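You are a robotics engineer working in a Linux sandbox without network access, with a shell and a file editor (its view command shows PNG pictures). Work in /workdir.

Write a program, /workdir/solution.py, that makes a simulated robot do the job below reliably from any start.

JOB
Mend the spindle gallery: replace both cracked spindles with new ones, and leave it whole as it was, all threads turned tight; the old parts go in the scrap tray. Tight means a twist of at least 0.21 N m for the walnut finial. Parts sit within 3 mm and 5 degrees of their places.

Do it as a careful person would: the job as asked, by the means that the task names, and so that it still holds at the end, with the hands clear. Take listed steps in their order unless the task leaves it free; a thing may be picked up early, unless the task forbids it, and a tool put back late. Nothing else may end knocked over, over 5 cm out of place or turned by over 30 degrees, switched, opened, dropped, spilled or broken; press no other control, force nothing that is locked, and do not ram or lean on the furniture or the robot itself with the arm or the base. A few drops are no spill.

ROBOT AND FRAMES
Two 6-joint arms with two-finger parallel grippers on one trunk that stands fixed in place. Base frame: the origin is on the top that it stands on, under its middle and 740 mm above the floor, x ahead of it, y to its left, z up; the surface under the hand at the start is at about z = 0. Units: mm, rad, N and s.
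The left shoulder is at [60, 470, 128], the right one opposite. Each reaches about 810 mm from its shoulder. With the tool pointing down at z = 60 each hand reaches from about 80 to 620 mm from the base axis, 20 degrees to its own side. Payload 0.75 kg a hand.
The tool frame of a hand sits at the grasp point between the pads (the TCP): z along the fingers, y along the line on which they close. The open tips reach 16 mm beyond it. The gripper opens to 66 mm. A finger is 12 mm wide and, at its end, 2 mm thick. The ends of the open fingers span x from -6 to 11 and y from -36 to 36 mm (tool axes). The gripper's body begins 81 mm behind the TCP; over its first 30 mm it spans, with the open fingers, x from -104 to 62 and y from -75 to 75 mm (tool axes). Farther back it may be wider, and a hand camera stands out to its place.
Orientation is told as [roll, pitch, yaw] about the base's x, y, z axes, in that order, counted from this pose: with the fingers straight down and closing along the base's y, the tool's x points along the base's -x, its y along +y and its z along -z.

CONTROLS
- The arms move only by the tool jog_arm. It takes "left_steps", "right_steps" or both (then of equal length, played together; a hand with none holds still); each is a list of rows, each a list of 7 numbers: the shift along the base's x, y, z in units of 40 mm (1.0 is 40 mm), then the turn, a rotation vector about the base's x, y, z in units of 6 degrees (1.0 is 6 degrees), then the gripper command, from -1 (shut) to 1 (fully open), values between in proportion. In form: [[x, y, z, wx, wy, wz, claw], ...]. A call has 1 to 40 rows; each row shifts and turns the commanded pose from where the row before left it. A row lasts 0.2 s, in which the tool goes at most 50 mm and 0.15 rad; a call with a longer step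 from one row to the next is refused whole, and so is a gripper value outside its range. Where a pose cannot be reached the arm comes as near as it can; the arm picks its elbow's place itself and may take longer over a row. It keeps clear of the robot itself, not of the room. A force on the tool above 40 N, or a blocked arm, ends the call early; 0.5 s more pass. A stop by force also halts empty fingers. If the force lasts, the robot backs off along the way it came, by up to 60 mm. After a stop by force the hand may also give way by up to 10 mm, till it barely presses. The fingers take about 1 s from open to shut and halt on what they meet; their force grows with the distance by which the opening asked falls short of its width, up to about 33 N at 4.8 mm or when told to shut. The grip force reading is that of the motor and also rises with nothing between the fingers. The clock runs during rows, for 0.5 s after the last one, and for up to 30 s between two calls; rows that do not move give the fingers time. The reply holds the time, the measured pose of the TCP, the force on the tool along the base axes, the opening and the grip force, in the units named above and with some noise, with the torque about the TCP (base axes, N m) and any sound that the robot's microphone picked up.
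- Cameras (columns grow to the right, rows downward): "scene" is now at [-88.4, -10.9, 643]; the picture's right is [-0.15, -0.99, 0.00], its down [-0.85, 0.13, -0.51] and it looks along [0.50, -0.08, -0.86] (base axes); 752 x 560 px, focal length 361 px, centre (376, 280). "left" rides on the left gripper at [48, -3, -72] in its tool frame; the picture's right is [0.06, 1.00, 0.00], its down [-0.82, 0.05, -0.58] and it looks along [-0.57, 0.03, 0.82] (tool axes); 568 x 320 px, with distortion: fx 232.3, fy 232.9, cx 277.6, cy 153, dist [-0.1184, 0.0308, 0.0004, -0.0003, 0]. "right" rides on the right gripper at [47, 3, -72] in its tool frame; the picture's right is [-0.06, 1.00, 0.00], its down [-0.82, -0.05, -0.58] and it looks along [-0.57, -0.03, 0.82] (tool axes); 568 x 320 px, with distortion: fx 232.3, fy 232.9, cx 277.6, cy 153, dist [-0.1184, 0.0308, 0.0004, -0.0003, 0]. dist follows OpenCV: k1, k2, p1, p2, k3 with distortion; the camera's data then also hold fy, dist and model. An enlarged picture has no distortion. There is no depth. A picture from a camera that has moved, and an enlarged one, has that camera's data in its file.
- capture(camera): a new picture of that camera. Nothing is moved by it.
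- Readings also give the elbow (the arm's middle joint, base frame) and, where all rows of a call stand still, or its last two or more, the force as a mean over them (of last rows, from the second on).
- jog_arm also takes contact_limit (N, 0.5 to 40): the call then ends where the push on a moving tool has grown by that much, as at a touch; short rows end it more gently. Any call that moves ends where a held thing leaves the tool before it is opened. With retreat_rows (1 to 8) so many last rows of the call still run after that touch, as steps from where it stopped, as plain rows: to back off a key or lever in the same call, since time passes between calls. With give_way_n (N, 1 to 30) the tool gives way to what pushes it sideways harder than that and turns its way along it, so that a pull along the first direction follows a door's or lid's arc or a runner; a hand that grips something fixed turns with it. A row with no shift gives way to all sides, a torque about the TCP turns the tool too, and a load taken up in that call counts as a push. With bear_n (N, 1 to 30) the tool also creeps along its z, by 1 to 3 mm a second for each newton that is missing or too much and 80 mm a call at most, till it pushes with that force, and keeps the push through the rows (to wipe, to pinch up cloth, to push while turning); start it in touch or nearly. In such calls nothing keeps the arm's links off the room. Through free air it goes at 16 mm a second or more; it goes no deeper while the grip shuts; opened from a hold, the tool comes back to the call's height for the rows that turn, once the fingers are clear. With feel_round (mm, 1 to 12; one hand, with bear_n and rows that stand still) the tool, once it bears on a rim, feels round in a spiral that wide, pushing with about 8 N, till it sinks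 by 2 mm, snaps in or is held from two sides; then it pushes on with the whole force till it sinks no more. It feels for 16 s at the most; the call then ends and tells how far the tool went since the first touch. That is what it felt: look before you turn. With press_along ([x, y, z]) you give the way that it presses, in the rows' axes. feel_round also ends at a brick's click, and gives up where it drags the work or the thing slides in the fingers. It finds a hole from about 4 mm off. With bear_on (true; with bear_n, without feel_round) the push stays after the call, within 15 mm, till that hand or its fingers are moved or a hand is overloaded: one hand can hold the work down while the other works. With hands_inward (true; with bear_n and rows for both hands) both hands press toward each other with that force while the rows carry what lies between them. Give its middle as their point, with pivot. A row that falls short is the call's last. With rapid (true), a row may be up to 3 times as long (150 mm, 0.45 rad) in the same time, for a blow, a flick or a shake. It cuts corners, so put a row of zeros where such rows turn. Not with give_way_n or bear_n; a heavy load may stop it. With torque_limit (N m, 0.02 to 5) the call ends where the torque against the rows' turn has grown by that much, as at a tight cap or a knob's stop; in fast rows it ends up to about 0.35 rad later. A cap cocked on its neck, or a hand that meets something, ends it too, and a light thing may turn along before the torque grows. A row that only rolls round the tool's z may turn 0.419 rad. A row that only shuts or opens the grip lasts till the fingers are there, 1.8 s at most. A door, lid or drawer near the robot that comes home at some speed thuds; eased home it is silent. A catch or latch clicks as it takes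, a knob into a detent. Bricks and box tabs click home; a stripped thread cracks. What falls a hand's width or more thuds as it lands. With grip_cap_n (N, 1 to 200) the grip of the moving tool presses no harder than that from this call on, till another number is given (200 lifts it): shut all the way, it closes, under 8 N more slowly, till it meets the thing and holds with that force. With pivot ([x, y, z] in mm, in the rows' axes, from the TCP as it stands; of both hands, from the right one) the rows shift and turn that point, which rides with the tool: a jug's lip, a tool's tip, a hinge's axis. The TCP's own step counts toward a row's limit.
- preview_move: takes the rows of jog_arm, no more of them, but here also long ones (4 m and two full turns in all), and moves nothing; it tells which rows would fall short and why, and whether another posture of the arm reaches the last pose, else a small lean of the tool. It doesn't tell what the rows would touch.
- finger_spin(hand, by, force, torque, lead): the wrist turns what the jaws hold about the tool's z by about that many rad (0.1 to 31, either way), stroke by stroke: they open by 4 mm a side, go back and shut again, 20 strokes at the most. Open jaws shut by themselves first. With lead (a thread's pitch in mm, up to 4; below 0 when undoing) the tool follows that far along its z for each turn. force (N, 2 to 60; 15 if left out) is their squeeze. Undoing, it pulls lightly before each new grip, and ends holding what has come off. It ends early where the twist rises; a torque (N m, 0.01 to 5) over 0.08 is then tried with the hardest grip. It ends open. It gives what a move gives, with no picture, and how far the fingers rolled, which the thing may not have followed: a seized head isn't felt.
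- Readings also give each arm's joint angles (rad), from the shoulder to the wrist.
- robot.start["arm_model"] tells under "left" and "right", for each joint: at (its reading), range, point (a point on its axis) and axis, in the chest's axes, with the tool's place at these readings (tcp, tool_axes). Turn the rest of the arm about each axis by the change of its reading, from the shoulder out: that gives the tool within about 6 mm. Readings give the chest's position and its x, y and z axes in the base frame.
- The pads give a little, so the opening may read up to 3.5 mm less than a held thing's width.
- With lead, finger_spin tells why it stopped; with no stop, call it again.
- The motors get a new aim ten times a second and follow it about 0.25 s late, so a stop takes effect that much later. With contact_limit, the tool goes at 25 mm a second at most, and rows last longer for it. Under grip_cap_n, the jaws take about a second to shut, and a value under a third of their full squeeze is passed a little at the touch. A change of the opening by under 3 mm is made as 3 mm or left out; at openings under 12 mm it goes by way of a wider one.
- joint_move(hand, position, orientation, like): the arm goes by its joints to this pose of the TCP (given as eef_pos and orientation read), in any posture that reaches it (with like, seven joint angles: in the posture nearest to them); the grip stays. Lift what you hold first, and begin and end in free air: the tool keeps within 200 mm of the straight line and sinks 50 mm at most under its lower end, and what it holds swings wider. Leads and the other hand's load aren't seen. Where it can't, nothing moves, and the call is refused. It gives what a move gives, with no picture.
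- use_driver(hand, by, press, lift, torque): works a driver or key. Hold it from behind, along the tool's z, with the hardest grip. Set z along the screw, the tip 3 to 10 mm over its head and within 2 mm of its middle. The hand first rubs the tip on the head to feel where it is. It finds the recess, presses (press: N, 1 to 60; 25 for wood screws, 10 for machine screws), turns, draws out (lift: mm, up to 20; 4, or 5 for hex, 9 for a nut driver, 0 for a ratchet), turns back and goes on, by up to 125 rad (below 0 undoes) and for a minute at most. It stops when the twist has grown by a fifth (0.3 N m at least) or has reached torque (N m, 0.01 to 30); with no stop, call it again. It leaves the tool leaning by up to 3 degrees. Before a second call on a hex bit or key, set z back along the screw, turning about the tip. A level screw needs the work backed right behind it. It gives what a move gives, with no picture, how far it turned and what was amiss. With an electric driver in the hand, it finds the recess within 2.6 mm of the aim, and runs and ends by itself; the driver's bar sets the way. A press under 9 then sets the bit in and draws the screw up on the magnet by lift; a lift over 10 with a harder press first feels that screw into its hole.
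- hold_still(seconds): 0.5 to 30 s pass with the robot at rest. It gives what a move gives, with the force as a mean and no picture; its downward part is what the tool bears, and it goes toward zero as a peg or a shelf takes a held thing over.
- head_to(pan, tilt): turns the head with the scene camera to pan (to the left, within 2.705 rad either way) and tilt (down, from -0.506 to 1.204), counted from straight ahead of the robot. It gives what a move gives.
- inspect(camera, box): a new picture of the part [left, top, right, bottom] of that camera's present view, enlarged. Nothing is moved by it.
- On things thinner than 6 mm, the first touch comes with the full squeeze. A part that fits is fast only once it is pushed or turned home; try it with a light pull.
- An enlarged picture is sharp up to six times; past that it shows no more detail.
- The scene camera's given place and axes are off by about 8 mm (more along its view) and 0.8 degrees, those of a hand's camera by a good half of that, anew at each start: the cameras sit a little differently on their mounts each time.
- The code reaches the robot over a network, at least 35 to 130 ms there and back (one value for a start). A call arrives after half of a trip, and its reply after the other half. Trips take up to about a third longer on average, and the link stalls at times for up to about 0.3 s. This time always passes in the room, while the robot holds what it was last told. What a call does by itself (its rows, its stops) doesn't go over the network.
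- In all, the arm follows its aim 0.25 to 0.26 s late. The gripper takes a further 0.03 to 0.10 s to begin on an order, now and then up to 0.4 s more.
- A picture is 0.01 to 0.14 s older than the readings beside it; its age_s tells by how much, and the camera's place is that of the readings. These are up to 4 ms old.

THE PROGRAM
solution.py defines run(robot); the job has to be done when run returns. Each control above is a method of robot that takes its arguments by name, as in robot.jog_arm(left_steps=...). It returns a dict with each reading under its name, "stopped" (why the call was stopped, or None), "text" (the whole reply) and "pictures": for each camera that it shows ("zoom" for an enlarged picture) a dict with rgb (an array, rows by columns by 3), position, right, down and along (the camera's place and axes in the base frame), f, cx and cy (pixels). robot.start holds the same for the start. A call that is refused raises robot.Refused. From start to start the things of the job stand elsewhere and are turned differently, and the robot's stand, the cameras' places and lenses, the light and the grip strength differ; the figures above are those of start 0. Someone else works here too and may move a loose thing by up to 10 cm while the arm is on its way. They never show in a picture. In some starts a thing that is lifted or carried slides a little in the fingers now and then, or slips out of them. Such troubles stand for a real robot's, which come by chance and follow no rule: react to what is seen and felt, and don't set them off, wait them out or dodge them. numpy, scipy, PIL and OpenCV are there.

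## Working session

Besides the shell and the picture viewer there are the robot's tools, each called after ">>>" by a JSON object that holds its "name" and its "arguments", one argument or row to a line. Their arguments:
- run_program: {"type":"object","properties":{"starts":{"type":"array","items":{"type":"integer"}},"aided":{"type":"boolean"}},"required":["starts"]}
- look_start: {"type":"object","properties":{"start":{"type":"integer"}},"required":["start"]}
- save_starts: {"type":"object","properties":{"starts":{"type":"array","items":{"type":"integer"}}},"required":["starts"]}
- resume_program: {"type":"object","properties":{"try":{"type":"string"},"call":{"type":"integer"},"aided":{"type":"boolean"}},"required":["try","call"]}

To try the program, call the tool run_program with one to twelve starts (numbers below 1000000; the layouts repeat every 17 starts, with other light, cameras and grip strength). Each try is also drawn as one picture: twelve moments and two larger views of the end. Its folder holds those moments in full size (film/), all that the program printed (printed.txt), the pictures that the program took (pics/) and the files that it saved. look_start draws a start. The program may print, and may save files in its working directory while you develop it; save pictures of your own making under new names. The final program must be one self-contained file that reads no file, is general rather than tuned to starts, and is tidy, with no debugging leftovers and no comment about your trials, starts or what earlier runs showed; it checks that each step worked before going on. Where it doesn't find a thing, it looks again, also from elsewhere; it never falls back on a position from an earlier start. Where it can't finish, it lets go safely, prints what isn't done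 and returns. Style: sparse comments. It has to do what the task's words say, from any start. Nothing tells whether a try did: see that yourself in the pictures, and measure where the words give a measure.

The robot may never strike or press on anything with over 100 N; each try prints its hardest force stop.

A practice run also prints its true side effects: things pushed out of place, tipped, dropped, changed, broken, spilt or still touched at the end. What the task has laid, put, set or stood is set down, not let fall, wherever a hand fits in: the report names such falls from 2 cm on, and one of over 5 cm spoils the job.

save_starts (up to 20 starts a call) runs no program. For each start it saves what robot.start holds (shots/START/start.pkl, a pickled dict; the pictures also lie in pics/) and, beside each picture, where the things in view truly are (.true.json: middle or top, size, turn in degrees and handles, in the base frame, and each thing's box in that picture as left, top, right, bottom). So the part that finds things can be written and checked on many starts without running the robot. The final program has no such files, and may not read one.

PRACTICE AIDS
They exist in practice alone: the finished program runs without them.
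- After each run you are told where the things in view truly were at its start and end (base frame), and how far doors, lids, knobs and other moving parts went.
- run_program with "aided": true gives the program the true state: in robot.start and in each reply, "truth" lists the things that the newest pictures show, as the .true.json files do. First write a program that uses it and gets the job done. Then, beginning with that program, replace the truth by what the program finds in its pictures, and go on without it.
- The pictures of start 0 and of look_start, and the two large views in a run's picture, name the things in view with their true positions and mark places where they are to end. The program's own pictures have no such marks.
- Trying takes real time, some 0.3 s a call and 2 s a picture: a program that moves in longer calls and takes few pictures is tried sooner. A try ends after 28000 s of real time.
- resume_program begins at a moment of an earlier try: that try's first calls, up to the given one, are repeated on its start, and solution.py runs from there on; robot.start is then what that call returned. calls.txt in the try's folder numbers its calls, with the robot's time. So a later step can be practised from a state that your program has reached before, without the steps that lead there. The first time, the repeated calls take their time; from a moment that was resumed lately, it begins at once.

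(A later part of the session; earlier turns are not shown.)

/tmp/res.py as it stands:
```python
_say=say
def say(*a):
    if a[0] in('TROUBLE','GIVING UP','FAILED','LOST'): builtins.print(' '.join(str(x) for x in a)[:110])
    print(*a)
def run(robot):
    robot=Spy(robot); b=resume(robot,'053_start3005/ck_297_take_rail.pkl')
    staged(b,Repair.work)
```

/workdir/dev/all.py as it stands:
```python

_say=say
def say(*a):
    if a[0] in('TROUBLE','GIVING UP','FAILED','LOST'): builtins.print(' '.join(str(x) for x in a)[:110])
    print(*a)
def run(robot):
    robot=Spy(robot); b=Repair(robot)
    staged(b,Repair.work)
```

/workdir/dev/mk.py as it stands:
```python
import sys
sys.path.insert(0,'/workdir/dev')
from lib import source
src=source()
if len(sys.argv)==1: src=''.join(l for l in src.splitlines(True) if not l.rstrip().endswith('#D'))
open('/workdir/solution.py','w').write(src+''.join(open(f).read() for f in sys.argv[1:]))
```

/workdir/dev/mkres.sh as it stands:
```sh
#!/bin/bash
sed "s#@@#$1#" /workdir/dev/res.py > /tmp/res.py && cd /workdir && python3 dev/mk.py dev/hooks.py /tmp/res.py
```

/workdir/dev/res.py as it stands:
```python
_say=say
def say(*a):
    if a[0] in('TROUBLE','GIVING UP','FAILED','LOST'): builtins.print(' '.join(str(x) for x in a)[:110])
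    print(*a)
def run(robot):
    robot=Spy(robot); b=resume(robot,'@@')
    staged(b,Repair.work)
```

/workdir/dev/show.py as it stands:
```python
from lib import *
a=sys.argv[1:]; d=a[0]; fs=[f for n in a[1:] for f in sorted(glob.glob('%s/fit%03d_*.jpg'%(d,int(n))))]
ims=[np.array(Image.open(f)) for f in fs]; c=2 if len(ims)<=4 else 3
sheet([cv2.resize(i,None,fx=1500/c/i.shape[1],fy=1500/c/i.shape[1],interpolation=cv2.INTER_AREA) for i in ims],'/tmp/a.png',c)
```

>>> {"name": "run_program", "arguments": {
  "starts": [4042,4044,4038,4045,4035,4047,4048,4049]
}}

```text
start 4042: the program ran to its end; ended at 946 s after 426 calls; force stops 0; side effects: none; picture: runs/068_start4042/film.png
truly, at the start (base frame, mm): oak rail base middle [236.0, 65.0, 77.0], turned -162.0 degrees; oak spindle middle [356.0, 103.0, 78.0], turned -162.0 degrees; oak spindle middle [319.0, 358.0, 70.0], turned -107.0 degrees; oak spindle middle [276.0, 77.0, 78.0], turned -162.0 degrees; oak spindle middle [305.0, 310.0, 70.0], turned -107.0 degrees; oak spindle middle [116.0, 26.0, 78.0], turned -162.0 degrees; oak handrail middle [236.0, 65.0, 135.0], turned -162.0 degrees; walnut finial middle [236.0, 65.0, 161.0], turned -162.0 degrees; cracked spindle middle [316.0, 90.0, 78.0], turned -162.0 degrees; scrap tray top [268.0, -332.0, 4.0], turned -72.0 degrees; spindle holder middle [378.0, 314.0, 11.0], turned -107.0 degrees; scrap tray middle [268.0, -332.0, 15.0], turned -72.0 degrees; leaflet middle [536.0, 1.0, 133.0], turned -98.0 degrees; walnut brace middle [333.0, 575.0, 18.0], turned -90.0 degrees; walnut brace middle [295.0, 575.0, 18.0], turned -90.0 degrees; walnut brace middle [371.0, 575.0, 18.0], turned -90.0 degrees
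truly, at the end (base frame, mm): oak rail base middle [234.0, 68.0, 77.0], turned -163.0 degrees; oak spindle middle [355.0, 104.0, 78.0], turned -164.0 degrees; oak spindle middle [314.0, 92.0, 78.0], turned -111.0 degrees; oak spindle middle [274.0, 80.0, 78.0], turned -164.0 degrees; oak spindle middle [193.0, 56.0, 78.0], turned 160.0 degrees; oak spindle middle [153.0, 44.0, 78.0], turned -163.0 degrees; oak spindle middle [113.0, 33.0, 78.0], turned -163.0 degrees; oak handrail middle [234.0, 68.0, 135.0], turned -163.0 degrees; walnut finial middle [234.0, 68.0, 161.0], turned 35.0 degrees; cracked spindle middle [260.0, -311.0, 13.0], turned 109.0 degrees; cracked spindle middle [274.0, -351.0, 13.0], turned 108.0 degrees; scrap tray top [268.0, -332.0, 4.0], turned -72.0 degrees; scrap tray middle [268.0, -332.0, 15.0], turned -72.0 degrees; walnut brace middle [333.0, 575.0, 18.0], turned -90.0 degrees; walnut brace middle [295.0, 575.0, 18.0], turned -90.0 degrees; spindle holder middle [377.0, 314.0, 11.0], turned -107.0 degrees

start 4044: the program ran to its end; ended at 1125 s after 539 calls; force stops 0; side effects: none; picture: runs/068_start4044/film.png
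truly, at the start (base frame, mm): oak rail base middle [418.0, 9.0, 77.0], turned -71.0 degrees; oak spindle middle [377.0, 128.0, 78.0], turned -71.0 degrees; oak spindle middle [186.0, 267.0, 70.0], turned -62.0 degrees; oak spindle middle [404.0, 49.0, 78.0], turned -71.0 degrees; oak spindle middle [209.0, 222.0, 70.0], turned -62.0 degrees; oak spindle middle [445.0, -70.0, 78.0], turned -71.0 degrees; oak spindle middle [459.0, -110.0, 78.0], turned -71.0 degrees; oak handrail middle [418.0, 9.0, 135.0], turned -71.0 degrees; walnut finial middle [418.0, 9.0, 161.0], turned -71.0 degrees; cracked spindle middle [391.0, 89.0, 78.0], turned -71.0 degrees; cracked spindle middle [431.0, -30.0, 78.0], turned -71.0 degrees; scrap tray top [348.0, -312.0, 4.0], turned -76.0 degrees; spindle holder middle [259.0, 276.0, 11.0], turned -62.0 degrees; scrap tray middle [348.0, -312.0, 15.0], turned -76.0 degrees; leaflet middle [632.0, 58.0, 133.0], turned -89.0 degrees
truly, at the end (base frame, mm): oak rail base middle [399.0, 21.0, 77.0], turned -72.0 degrees; oak spindle middle [360.0, 141.0, 78.0], turned -72.0 degrees; oak spindle middle [373.0, 101.0, 78.0], turned -63.0 degrees; oak spindle middle [386.0, 61.0, 78.0], turned -72.0 degrees; oak spindle middle [412.0, -19.0, 78.0], turned -69.0 degrees; oak spindle middle [425.0, -59.0, 78.0], turned -72.0 degrees; oak spindle middle [438.0, -99.0, 78.0], turned -72.0 degrees; oak handrail middle [399.0, 21.0, 135.0], turned -72.0 degrees; walnut finial middle [399.0, 21.0, 161.0], turned -161.0 degrees; cracked spindle middle [356.0, -342.0, 13.0], turned 104.0 degrees; cracked spindle middle [344.0, -299.0, 13.0], turned -77.0 degrees; scrap tray top [348.0, -312.0, 4.0], turned -76.0 degrees; walnut brace middle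 [333.0, 575.0, 18.0], turned -90.0 degrees; walnut brace middle [295.0, 575.0, 18.0], turned -90.0 degrees; scrap tray middle [348.0, -312.0, 15.0], turned -76.0 degrees; walnut brace middle [371.0, 575.0, 18.0], turned -90.0 degrees

start 4038: the program ran to its end; ended at 1053 s after 495 calls; force stops 0; side effects: none; picture: runs/068_start4038/film.png
truly, at the start (base frame, mm): oak rail base middle [322.0, -37.0, 77.0], turned -50.0 degrees; oak spindle middle [241.0, 59.0, 78.0], turned -50.0 degrees; oak spindle middle [242.0, 259.0, 70.0], turned -107.0 degrees; oak spindle middle [295.0, -5.0, 78.0], turned -50.0 degrees; oak spindle middle [227.0, 212.0, 70.0], turned -107.0 degrees; oak spindle middle [376.0, -102.0, 78.0], turned -50.0 degrees; oak spindle middle [402.0, -134.0, 78.0], turned -50.0 degrees; oak handrail middle [322.0, -37.0, 135.0], turned -50.0 degrees; walnut finial middle [322.0, -37.0, 161.0], turned -50.0 degrees; cracked spindle middle [268.0, 27.0, 78.0], turned -50.0 degrees; cracked spindle middle [349.0, -70.0, 78.0], turned -50.0 degrees; scrap tray top [219.0, -316.0, 4.0], turned -123.0 degrees; spindle holder middle [300.0, 216.0, 11.0], turned -107.0 degrees; scrap tray middle [219.0, -316.0, 15.0], turned -123.0 degrees; leaflet middle [612.0, -27.0, 133.0], turned -95.0 degrees; walnut brace middle [257.0, 475.0, 18.0], turned -90.0 degrees
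truly, at the end (base frame, mm): oak rail base middle [315.0, -44.0, 77.0], turned -48.0 degrees; oak spindle middle [231.0, 50.0, 78.0], turned -47.0 degrees; oak spindle middle [343.0, -75.0, 78.0], turned -93.0 degrees; oak spindle middle [287.0, -12.0, 78.0], turned -50.0 degrees; oak spindle middle [259.0, 19.0, 78.0], turned -108.0 degrees; oak spindle middle [372.0, -106.0, 78.0], turned -47.0 degrees; oak spindle middle [400.0, -137.0, 78.0], turned -48.0 degrees; oak handrail middle [315.0, -44.0, 135.0], turned -48.0 degrees; walnut finial middle [315.0, -44.0, 161.0], turned 98.0 degrees; cracked spindle middle [235.0, -291.0, 13.0], turned -123.0 degrees; cracked spindle middle [210.0, -329.0, 13.0], turned -123.0 degrees; scrap tray top [219.0, -316.0, 4.0], turned -123.0 degrees; walnut brace middle [333.0, 475.0, 18.0], turned -90.0 degrees; walnut brace middle [295.0, 475.0, 18.0], turned -90.0 degrees; walnut brace middle [371.0, 475.0, 18.0], turned -90.0 degrees; walnut brace middle [257.0, 475.0, 18.0], turned -90.0 degrees

start 4045: the program ran to its end; ended at 1028 s after 482 calls; force stops 0; side effects: none; picture: runs/068_start4045/film.png
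truly, at the start (base frame, mm): oak rail base middle [198.0, 6.0, 77.0], turned -62.0 degrees; oak spindle middle [138.0, 117.0, 78.0], turned -62.0 degrees; oak spindle middle [248.0, 274.0, 70.0], turned -98.0 degrees; oak spindle middle [178.0, 43.0, 78.0], turned -62.0 degrees; oak spindle middle [241.0, 225.0, 70.0], turned -98.0 degrees; oak spindle middle [237.0, -68.0, 78.0], turned -62.0 degrees; oak spindle middle [257.0, -105.0, 78.0], turned -62.0 degrees; oak handrail middle [198.0, 6.0, 135.0], turned -62.0 degrees; walnut finial middle [198.0, 6.0, 161.0], turned -62.0 degrees; cracked spindle middle [158.0, 80.0, 78.0], turned -62.0 degrees; cracked spindle middle [218.0, -31.0, 78.0], turned -62.0 degrees; scrap tray top [221.0, -312.0, 4.0], turned -113.0 degrees; spindle holder middle [313.0, 240.0, 11.0], turned -98.0 degrees; leaflet middle [579.0, -8.0, 133.0], turned -88.0 degrees; scrap tray middle [221.0, -312.0, 15.0], turned -113.0 degrees
truly, at the end (base frame, mm): oak rail base middle [200.0, 19.0, 77.0], turned -64.0 degrees; oak spindle middle [145.0, 132.0, 78.0], turned -64.0 degrees; oak spindle middle [219.0, -18.0, 78.0], turned -168.0 degrees; oak spindle middle [182.0, 57.0, 78.0], turned -63.0 degrees; oak spindle middle [163.0, 94.0, 78.0], turned 98.0 degrees; oak spindle middle [238.0, -56.0, 78.0], turned -64.0 degrees; oak spindle middle [256.0, -94.0, 78.0], turned -64.0 degrees; oak handrail middle [200.0, 19.0, 135.0], turned -64.0 degrees; walnut finial middle [200.0, 19.0, 161.0], turned 17.0 degrees; cracked spindle middle [231.0, -290.0, 13.0], turned -112.0 degrees; cracked spindle middle [213.0, -331.0, 13.0], turned -113.0 degrees; scrap tray top [221.0, -312.0, 4.0], turned -113.0 degrees; walnut brace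 middle [333.0, 575.0, 18.0], turned -90.0 degrees; walnut brace middle [295.0, 575.0, 18.0], turned -90.0 degrees; walnut brace middle [371.0, 575.0, 18.0], turned -90.0 degrees; walnut brace middle [257.0, 575.0, 18.0], turned -90.0 degrees

start 4035: the program ran to its end; ended at 994 s after 449 calls; force stops 0; side effects: none; picture: runs/068_start4035/film.png
truly, at the start (base frame, mm): oak rail base middle [241.0, -19.0, 77.0], turned -57.0 degrees; oak spindle middle [172.0, 87.0, 78.0], turned -57.0 degrees; oak spindle middle [164.0, 265.0, 70.0], turned -67.0 degrees; oak spindle middle [218.0, 16.0, 78.0], turned -57.0 degrees; oak spindle middle [184.0, 219.0, 70.0], turned -67.0 degrees; oak spindle middle [287.0, -89.0, 78.0], turned -57.0 degrees; oak spindle middle [311.0, -124.0, 78.0], turned -57.0 degrees; oak handrail middle [241.0, -19.0, 135.0], turned -57.0 degrees; walnut finial middle [241.0, -19.0, 161.0], turned -57.0 degrees; cracked spindle middle [195.0, 51.0, 78.0], turned -57.0 degrees; cracked spindle middle [264.0, -54.0, 78.0], turned -57.0 degrees; scrap tray top [215.0, -306.0, 4.0], turned -79.0 degrees; spindle holder middle [237.0, 270.0, 11.0], turned -67.0 degrees; leaflet middle [575.0, 121.0, 133.0], turned -102.0 degrees; scrap tray middle [215.0, -306.0, 15.0], turned -79.0 degrees
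truly, at the end (base frame, mm): oak rail base middle [240.0, -24.0, 77.0], turned -57.0 degrees; oak spindle middle [171.0, 81.0, 78.0], turned -57.0 degrees; oak spindle middle [263.0, -59.0, 78.0], turned -67.0 degrees; oak spindle middle [217.0, 11.0, 78.0], turned -57.0 degrees; oak spindle middle [194.0, 46.0, 78.0], turned -83.0 degrees; oak spindle middle [286.0, -94.0, 78.0], turned -57.0 degrees; oak spindle middle [309.0, -129.0, 78.0], turned -57.0 degrees; oak handrail middle [240.0, -24.0, 135.0], turned -57.0 degrees; walnut finial middle [240.0, -24.0, 161.0], turned -72.0 degrees; cracked spindle middle [221.0, -334.0, 13.0], turned -79.0 degrees; cracked spindle middle [211.0, -289.0, 13.0], turned -79.0 degrees; scrap tray top [215.0, -306.0, 4.0], turned -79.0 degrees; walnut brace middle [333.0, 575.0, 18.0], turned -90.0 degrees; walnut brace middle [295.0, 575.0, 18.0], turned -90.0 degrees; walnut brace middle [371.0, 575.0, 18.0], turned -90.0 degrees; walnut brace middle [257.0, 575.0, 18.0], turned -90.0 degrees

start 4047: the program ran to its end; ended at 986 s after 476 calls; force stops 0; side effects: none; picture: runs/068_start4047/film.png
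truly, at the start (base frame, mm): oak rail base middle [323.0, -38.0, 77.0], turned -128.0 degrees; oak spindle middle [401.0, 62.0, 78.0], turned -128.0 degrees; oak spindle middle [280.0, 292.0, 70.0], turned -99.0 degrees; oak spindle middle [349.0, -4.0, 78.0], turned -128.0 degrees; oak spindle middle [272.0, 243.0, 70.0], turned -99.0 degrees; oak spindle middle [271.0, -104.0, 78.0], turned -128.0 degrees; oak spindle middle [246.0, -137.0, 78.0], turned -128.0 degrees; oak handrail middle [323.0, -38.0, 135.0], turned -128.0 degrees; walnut finial middle [323.0, -38.0, 161.0], turned -128.0 degrees; cracked spindle middle [375.0, 29.0, 78.0], turned -128.0 degrees; cracked spindle middle [297.0, -71.0, 78.0], turned -128.0 degrees; scrap tray top [300.0, -309.0, 4.0], turned -120.0 degrees; scrap tray middle [300.0, -309.0, 15.0], turned -120.0 degrees; spindle holder middle [344.0, 257.0, 11.0], turned -99.0 degrees; leaflet middle [621.0, -6.0, 133.0], turned -88.0 degrees
truly, at the end (base frame, mm): oak rail base middle [317.0, -52.0, 77.0], turned -130.0 degrees; oak spindle middle [397.0, 45.0, 78.0], turned -130.0 degrees; oak spindle middle [290.0, -84.0, 78.0], turned 167.0 degrees; oak spindle middle [344.0, -19.0, 78.0], turned -130.0 degrees; oak spindle middle [370.0, 13.0, 78.0], turned -139.0 degrees; oak spindle middle [263.0, -116.0, 78.0], turned -130.0 degrees; oak spindle middle [236.0, -149.0, 78.0], turned -130.0 degrees; oak handrail middle [317.0, -52.0, 135.0], turned -130.0 degrees; walnut finial middle [317.0, -52.0, 161.0], turned -169.0 degrees; cracked spindle middle [306.0, -299.0, 13.0], turned 60.0 degrees; cracked spindle middle [290.0, -328.0, 13.0], turned -120.0 degrees; scrap tray top [300.0, -309.0, 4.0], turned -120.0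 degrees; scrap tray middle [300.0, -309.0, 15.0], turned -120.0 degrees; walnut brace middle [333.0, 575.0, 18.0], turned -90.0 degrees; walnut brace middle [295.0, 575.0, 18.0], turned -90.0 degrees; walnut brace middle [371.0, 575.0, 18.0], turned -90.0 degrees

start 4048: the program ran to its end; ended at 982 s after 461 calls; force stops 0; side effects: none; picture: runs/068_start4048/film.png
truly, at the start (base frame, mm): oak rail base middle [260.0, 6.0, 77.0], turned -104.0 degrees; oak spindle middle [291.0, 128.0, 78.0], turned -104.0 degrees; oak spindle middle [188.0, 293.0, 70.0], turned -64.0 degrees; oak spindle middle [270.0, 46.0, 78.0], turned -104.0 degrees; oak spindle middle [209.0, 248.0, 70.0], turned -64.0 degrees; oak spindle middle [240.0, -76.0, 78.0], turned -104.0 degrees; oak spindle middle [230.0, -117.0, 78.0], turned -104.0 degrees; oak handrail middle [260.0, 6.0, 135.0], turned -104.0 degrees; walnut finial middle [260.0, 6.0, 161.0], turned -104.0 degrees; cracked spindle middle [280.0, 87.0, 78.0], turned -104.0 degrees; cracked spindle middle [250.0, -35.0, 78.0], turned -104.0 degrees; scrap tray top [202.0, -301.0, 4.0], turned -97.0 degrees; leaflet middle [538.0, -33.0, 133.0], turned -81.0 degrees; spindle holder middle [261.0, 300.0, 11.0], turned -64.0 degrees; scrap tray middle [202.0, -301.0, 15.0], turned -97.0 degrees
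truly, at the end (base frame, mm): oak rail base middle [262.0, 19.0, 77.0], turned -106.0 degrees; oak spindle middle [297.0, 140.0, 78.0], turned -106.0 degrees; oak spindle middle [251.0, -21.0, 78.0], turned -83.0 degrees; oak spindle middle [274.0, 60.0, 78.0], turned -106.0 degrees; oak spindle middle [286.0, 100.0, 78.0], turned -76.0 degrees; oak spindle middle [239.0, -61.0, 78.0], turned -106.0 degrees; oak spindle middle [227.0, -102.0, 78.0], turned -106.0 degrees; oak handrail middle [262.0, 19.0, 135.0], turned -106.0 degrees; walnut finial middle [262.0, 19.0, 161.0], turned 54.0 degrees; cracked spindle middle [205.0, -278.0, 13.0], turned 83.0 degrees; cracked spindle middle [199.0, -316.0, 13.0], turned 84.0 degrees; scrap tray top [202.0, -301.0, 4.0], turned -97.0 degrees; walnut brace middle [333.0, 575.0, 18.0], turned -90.0 degrees; walnut brace middle [295.0, 575.0, 18.0], turned -90.0 degrees; spindle holder middle [261.0, 300.0, 11.0], turned -64.0 degrees; walnut brace middle [371.0, 575.0, 18.0], turned -90.0 degrees

start 4049: the program ran to its end; ended at 970 s after 434 calls; force stops 0; side effects: none; picture: runs/068_start4049/film.png
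truly, at the start (base frame, mm): oak rail base middle [284.0, 63.0, 77.0], turned -62.0 degrees; oak spindle middle [226.0, 174.0, 78.0], turned -62.0 degrees; oak spindle middle [134.0, 346.0, 70.0], turned -82.0 degrees; oak spindle middle [265.0, 100.0, 78.0], turned -62.0 degrees; oak spindle middle [140.0, 296.0, 70.0], turned -82.0 degrees; oak spindle middle [323.0, -12.0, 78.0], turned -62.0 degrees; oak spindle middle [343.0, -49.0, 78.0], turned -62.0 degrees; oak handrail middle [284.0, 63.0, 135.0], turned -62.0 degrees; walnut finial middle [284.0, 63.0, 161.0], turned -62.0 degrees; cracked spindle middle [245.0, 137.0, 78.0], turned -62.0 degrees; cracked spindle middle [304.0, 26.0, 78.0], turned -62.0 degrees; scrap tray top [228.0, -263.0, 4.0], turned -112.0 degrees; leaflet middle [525.0, -5.0, 133.0], turned -88.0 degrees; spindle holder middle [206.0, 330.0, 11.0], turned -82.0 degrees; scrap tray middle [228.0, -263.0, 15.0], turned -112.0 degrees
truly, at the end (base frame, mm): oak rail base middle [273.0, 78.0, 77.0], turned -67.0 degrees; oak spindle middle [223.0, 193.0, 78.0], turned -67.0 degrees; oak spindle middle [290.0, 39.0, 78.0], turned 152.0 degrees; oak spindle middle [257.0, 116.0, 78.0], turned -67.0 degrees; oak spindle middle [240.0, 155.0, 78.0], turned -83.0 degrees; oak spindle middle [306.0, 0.0, 78.0], turned -67.0 degrees; oak spindle middle [323.0, -38.0, 78.0], turned -67.0 degrees; oak handrail middle [273.0, 78.0, 135.0], turned -67.0 degrees; walnut finial middle [273.0, 78.0, 161.0], turned -22.0 degrees; cracked spindle middle [224.0, -280.0, 13.0], turned -112.0 degrees; cracked spindle middle [239.0, -238.0, 13.0], turned -112.0 degrees; scrap tray top [228.0, -263.0, 4.0], turned -112.0 degrees; spindle holder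 middle [205.0, 330.0, 11.0], turned -83.0 degrees; walnut brace middle [271.0, 625.0, 18.0], turned -90.0 degrees; scrap tray middle [228.0, -263.0, 15.0], turned -112.0 degrees; walnut brace middle [233.0, 625.0, 18.0], turned -90.0 degrees
```

```bash
cd /workdir; for d in runs/068_*; do echo $d jm=$(grep -c joint_move $d/calls.txt) $(cat $d/printed.txt | head -3); grep "lower finial\|lower [a-z]* [0-9.]* [1-9] " $d/log.txt; grep "twist" $d/log.txt | tail -1; done
```

```text
runs/068_start4035 jm=7
   lower finial 10.0 0 [ 0.23 -0.03 13.21] [-0.47 -0.66  6.13] tilt 0.1
   lower finial 10.0 0 [ 0.23 -0.03 13.21] [ 0.1  -1.43  4.93] tilt 0.5
   twist 0.25 [-0.01  0.03  0.39] 31.9
runs/068_start4038 jm=10
   lower finial 10.0 0 [-0.47 -0.28 11.94] [0.45 1.21 8.81] tilt 0.2
   lower finial 10.0 0 [-0.47 -0.28 11.94] [ 0.32 -1.64  5.99] tilt 3.4
   twist 0.21 [-0.34  0.11  0.38] 31.2
runs/068_start4042 jm=6
   lower finial 10.0 0 [-0.03 -0.31 13.42] [-0.27  0.53  6.81] tilt 0.7
   lower finial 10.0 0 [-0.03 -0.31 13.42] [-0.8   0.51  5.48] tilt 1.2
   twist 0.24 [0.28 0.06 0.39] 31.9
runs/068_start4044 jm=8
   lower spindle 10.0 1 [ 2.13  0.88 12.1 ] [ 2.84 -0.1  10.19] tilt 0.2
   lower spindle 10.0 2 [-0.64  0.37 12.92] [-0.07 -0.08  3.24] tilt 0.3
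   lower finial 10.0 0 [-0.41  0.01 13.37] [-0.07 -0.09  7.77] tilt 0.3
   lower finial 10.0 0 [-0.41  0.01 13.37] [-0.57  0.16  5.04] tilt 1.7
   twist 0.24 [-0.11  0.16  0.39] 31.7
runs/068_start4045 jm=5
   lower finial 10.0 0 [-0.26 -0.08 12.74] [ 0.45 -0.07  7.76] tilt 0.1
   lower finial 10.0 0 [-0.26 -0.08 12.74] [-0.73  1.42  5.63] tilt 0.9
   twist 0.32 [-0.09  0.13  0.4 ] 31.5
runs/068_start4047 jm=7
   lower spindle 10.0 1 [-0.41  0.34 12.6 ] [-0.08  0.29  4.1 ] tilt 0.1
   lower finial 10.0 0 [-0.35 -0.02 12.86] [ 0.1  -0.09  6.69] tilt 0.3
   lower finial 10.0 0 [-0.35 -0.02 12.86] [-0.26 -1.33  5.43] tilt 1.6
   twist 0.56 [ 0.11 -0.28  0.42] 30.9
runs/068_start4048 jm=5
   lower finial 10.0 0 [-0.26 -0.18 11.75] [-0.21  0.05  6.25] tilt 0.3
   lower finial 10.0 0 [-0.26 -0.18 11.75] [-0.65  0.93  4.55] tilt 0.8
   twist 0.37 [-0.01  0.03  0.47] 31.2
runs/068_start4049 jm=6
   lower finial 10.0 0 [-0.31 -0.4  13.51] [-0.12  0.33  6.53] tilt 0.2
   lower finial 10.0 0 [-0.31 -0.4  13.51] [-0.69  0.5   5.19] tilt 0.8
   twist 0.61 [ 0.01 -0.07  0.4 ] 31.0
```

```bash
cd /workdir && cp -r src src_v10 && bash dev/mkres.sh 067_start4042/ck_268_pass_on.pkl && tail -5 solution.py
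```

```text
    if a[0] in('TROUBLE','GIVING UP','FAILED','LOST'): builtins.print(' '.join(str(x) for x in a)[:110])
    print(*a)
def run(robot):
    robot=Spy(robot); b=resume(robot,'067_start4042/ck_268_pass_on.pkl')
    staged(b,Repair.work)
```

>>> {"name": "resume_program", "arguments": {
  "try": "067_start4042",
  "call": 268
}}

```text
start 4042: the program ran to its end; ended at 1142 s after 254 calls; force stops 0; side effects: none; picture: runs/069_start4042/film.png
truly, at the start (base frame, mm): oak rail base middle [236.0, 65.0, 77.0], turned -162.0 degrees; oak spindle middle [356.0, 103.0, 78.0], turned -162.0 degrees; oak spindle middle [319.0, 358.0, 70.0], turned -107.0 degrees; oak spindle middle [276.0, 77.0, 78.0], turned -162.0 degrees; oak spindle middle [305.0, 310.0, 70.0], turned -107.0 degrees; oak spindle middle [116.0, 26.0, 78.0], turned -162.0 degrees; oak handrail middle [236.0, 65.0, 135.0], turned -162.0 degrees; walnut finial middle [236.0, 65.0, 161.0], turned -162.0 degrees; cracked spindle middle [316.0, 90.0, 78.0], turned -162.0 degrees; scrap tray top [268.0, -332.0, 4.0], turned -72.0 degrees; spindle holder middle [378.0, 314.0, 11.0], turned -107.0 degrees; scrap tray middle [268.0, -332.0, 15.0], turned -72.0 degrees; leaflet middle [536.0, 1.0, 133.0], turned -98.0 degrees; walnut brace middle [333.0, 575.0, 18.0], turned -90.0 degrees; walnut brace middle [295.0, 575.0, 18.0], turned -90.0 degrees; walnut brace middle [371.0, 575.0, 18.0], turned -90.0 degrees
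truly, at the end (base frame, mm): oak rail base middle [233.0, 72.0, 77.0], turned -164.0 degrees; oak spindle middle [354.0, 106.0, 78.0], turned -164.0 degrees; oak spindle middle [313.0, 95.0, 78.0], turned -111.0 degrees; oak spindle middle [273.0, 83.0, 78.0], turned -164.0 degrees; oak spindle middle [193.0, 60.0, 78.0], turned -94.0 degrees; oak spindle middle [152.0, 49.0, 78.0], turned -164.0 degrees; oak spindle middle [112.0, 37.0, 78.0], turned -164.0 degrees; oak handrail middle [233.0, 72.0, 135.0], turned -164.0 degrees; walnut finial middle [233.0, 72.0, 161.0], turned 158.0 degrees; cracked spindle middle [264.0, -322.0, 13.0], turned 108.0 degrees; cracked spindle middle [276.0, -359.0, 13.0], turned 108.0 degrees; scrap tray top [268.0, -332.0, 4.0], turned -72.0 degrees; walnut brace middle [333.0, 575.0, 18.0], turned -90.0 degrees; spindle holder middle [377.0, 314.0, 11.0], turned -107.0 degrees; walnut brace middle [295.0, 575.0, 18.0], turned -90.0 degrees; scrap tray middle [268.0, -332.0, 15.0], turned -72.0 degrees
```

```bash
cd /workdir && head -60 runs/069_start4042/log.txt | cut -c1-150; grep -c . runs/069_start4042/printed.txt; cd dev; python3 show.py ../runs/069_start4042 98 99 100
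```

```text
STEP pass_on 268
CHECKPOINT 268_pass_on call 268
   meet [249.35 -58.49 224.96] [-0.    0.71 -0.71] [-0.   -0.71 -0.71] [  2.41  -0.65 104.  ] [ 0.  0. -1.]
  fit 98 ['right', 'scenez'] spindle 384/0.93 z 3.9
   agree 0 spin 384/0.93 spin 384/0.93
  fit 99 ['left '] spindle 59/0.68 z 0.9
   agree 0 spin 59/0.68
  fit 100 ['left '] spindle 60/0.69 z 0.7
   agree 4 spin 60/0.69
  fit 101 ['left '] spindle 59/0.68 z 0.7
   agree 9 spin 59/0.68
  fit 102 ['left '] spindle 83/0.78 z 0.8
   agree 0 spin 83/0.78
  fit 103 ['left '] spindle 94/0.78 z 0.7
   agree 0 spin 94/0.78
   miss [-1.36  1.13 -0.34] [ 0.34  0.51 -0.32]
STEP insert 283
CHECKPOINT 283_insert call 283
  fit 104 ['left ', 'scenez'] gallery 412/0.93 spindle 323/0.87 z 1.7
   agree 0 gall 412/0.93 spin 237/0.89
  fit 105 ['left ', 'left z', 'scenez'] gallery 310/0.86 spindle 717/0.77 z 2.4
   agree 0 gall 310/0.86 spin 229/0.62
  fit 106 ['left ', 'left z', 'scenez'] gallery 316/0.88 spindle 801/0.86 z 1.2
   agree 4 gall 316/0.88 spin 310/0.84
  fit 107 ['left ', 'left z', 'scenez'] gallery 285/0.93 spindle 883/0.88 z 1.1
   agree 0 gall 285/0.93 spin 251/0.81
  fit 108 ['left ', 'left z', 'scenez'] gallery 285/0.94 spindle 910/0.91 z 0.8
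   agree 0 gall 285/0.94 spin 264/0.90
   lower spindle 10.0 0 [-0.49  0.31 13.14] [-0.14 -0.08  4.01] tilt 0.2
  fit 109 ['left ', 'left z', 'scenez'] gallery 286/0.94 spindle 915/0.91 z 1.6
   agree 0 gall 286/0.94 spin 265/0.90
   home spindle [-0.27 -0.26 -0.04] 0.6191353782989605
STEP pick_up 310
CHECKPOINT 310_pick_up call 310
   pick left handrail [ 2.5  0.  20. ] [ 0.  0. -1.] lean 3
  fit 110 ['left '] handrai 113/1.00 z 0.4
   agree 0 hand 113/1.00
  fit 111 ['left '] handrai 159/0.99 z 0.4
   agree 0 hand 159/0.99
  fit 112 ['left '] handrai 223/1.00 z 0.5
   agree 0 hand 223/1.00
   miss [0.3  0.01 0.89] [0.3  0.01 0.89]
STEP put_aside 319
CHECKPOINT 319_put_aside call 319
   spot [210. 250.   0.] -110.00000000000001
  fit 113 ['left '] handrai 196/0.98 z 0.4
   agree 0 hand 196/0.98 hand 196/0.98
   down [209.42 249.09   0.52]
  fit 114 ['left '] handrai 157/1.00 z 0.7
   agree 0 hand 157/1.00
STEP take_spare 334
CHECKPOINT 334_take_spare call 334
  fit 115 ['left '] holder 147/0.97 spindle 68/0.89 z 0.6
   agree 0 spin 68/0.89
  fit 116 ['left '] holder 141/0.98 spindle 94/0.87 z 0.7
   agree 0 spin 94/0.87
  fit 117 ['left '] holder 155/1.00 spindle 115/0.89 z 0.8
   agree 0 spin 115/0.89
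   miss [-0.25  0.08  0.9 ] [-0.25  0.08  0.9 ]
STEP insert 343
0
```

View /tmp/a.png

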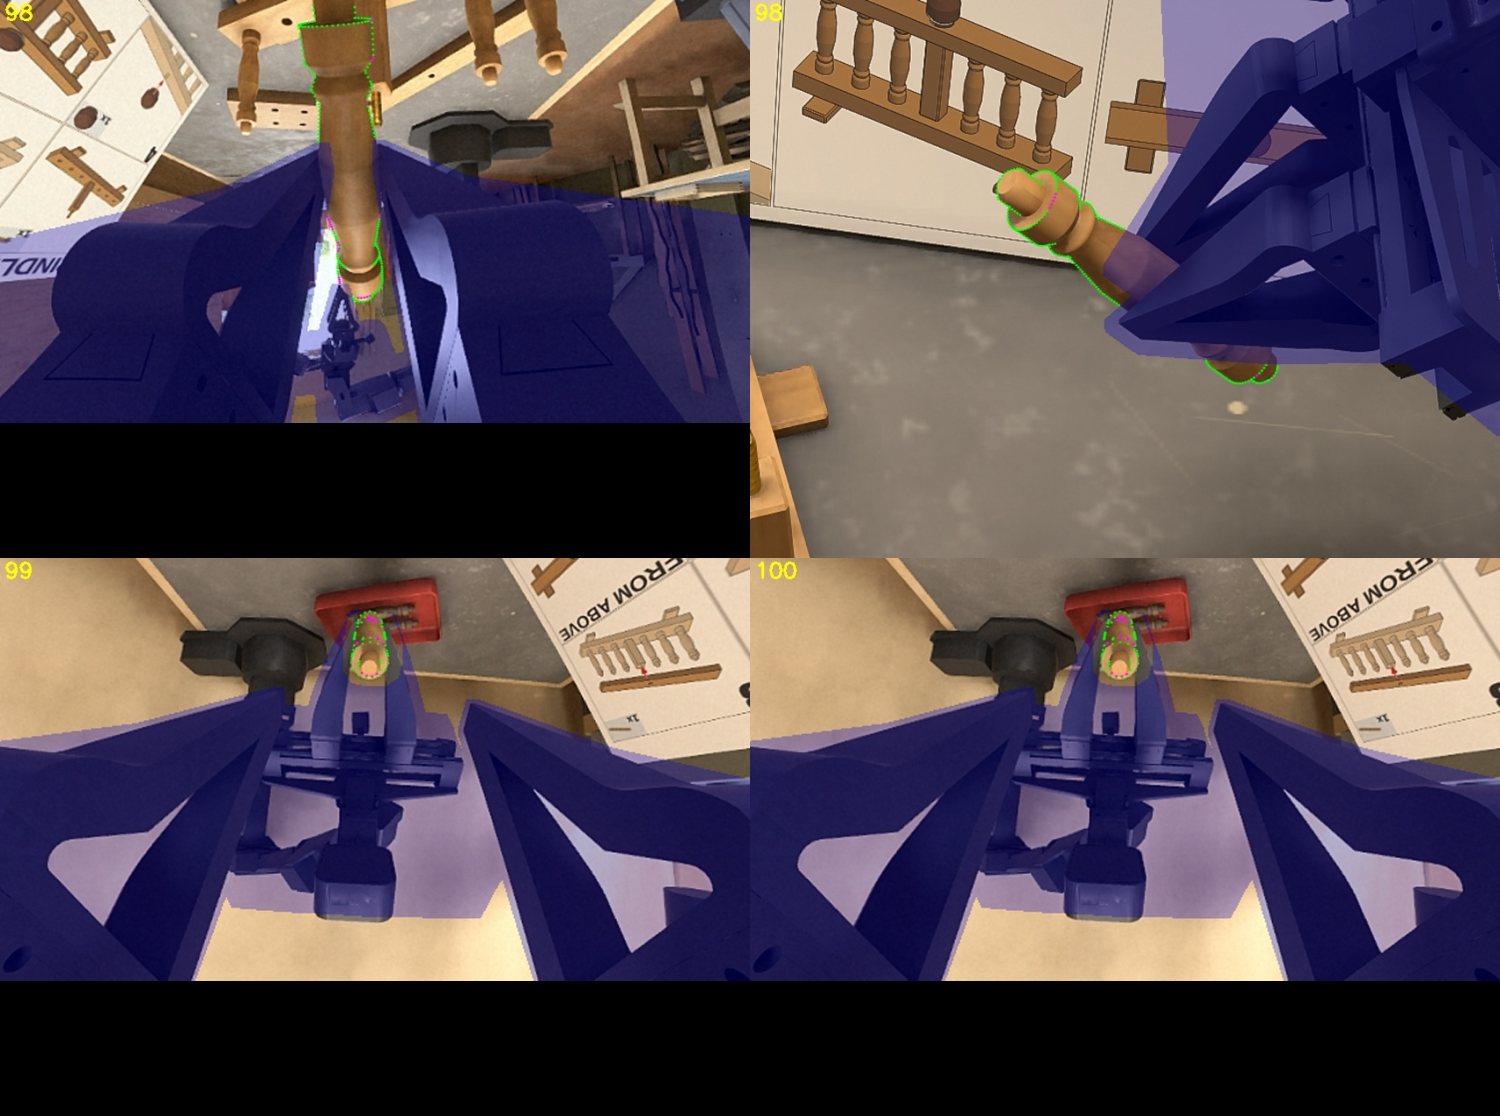

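```bash
cd /workdir && python3 dev/mk.py dev/hooks.py dev/all.py; rm -rf runs/05[0-9]_*/look_* runs/06[0-6]_*/look_*; df -h /workdir | tail -1
```

```text
/dev/vda        252G   22G   60G  27% /
```

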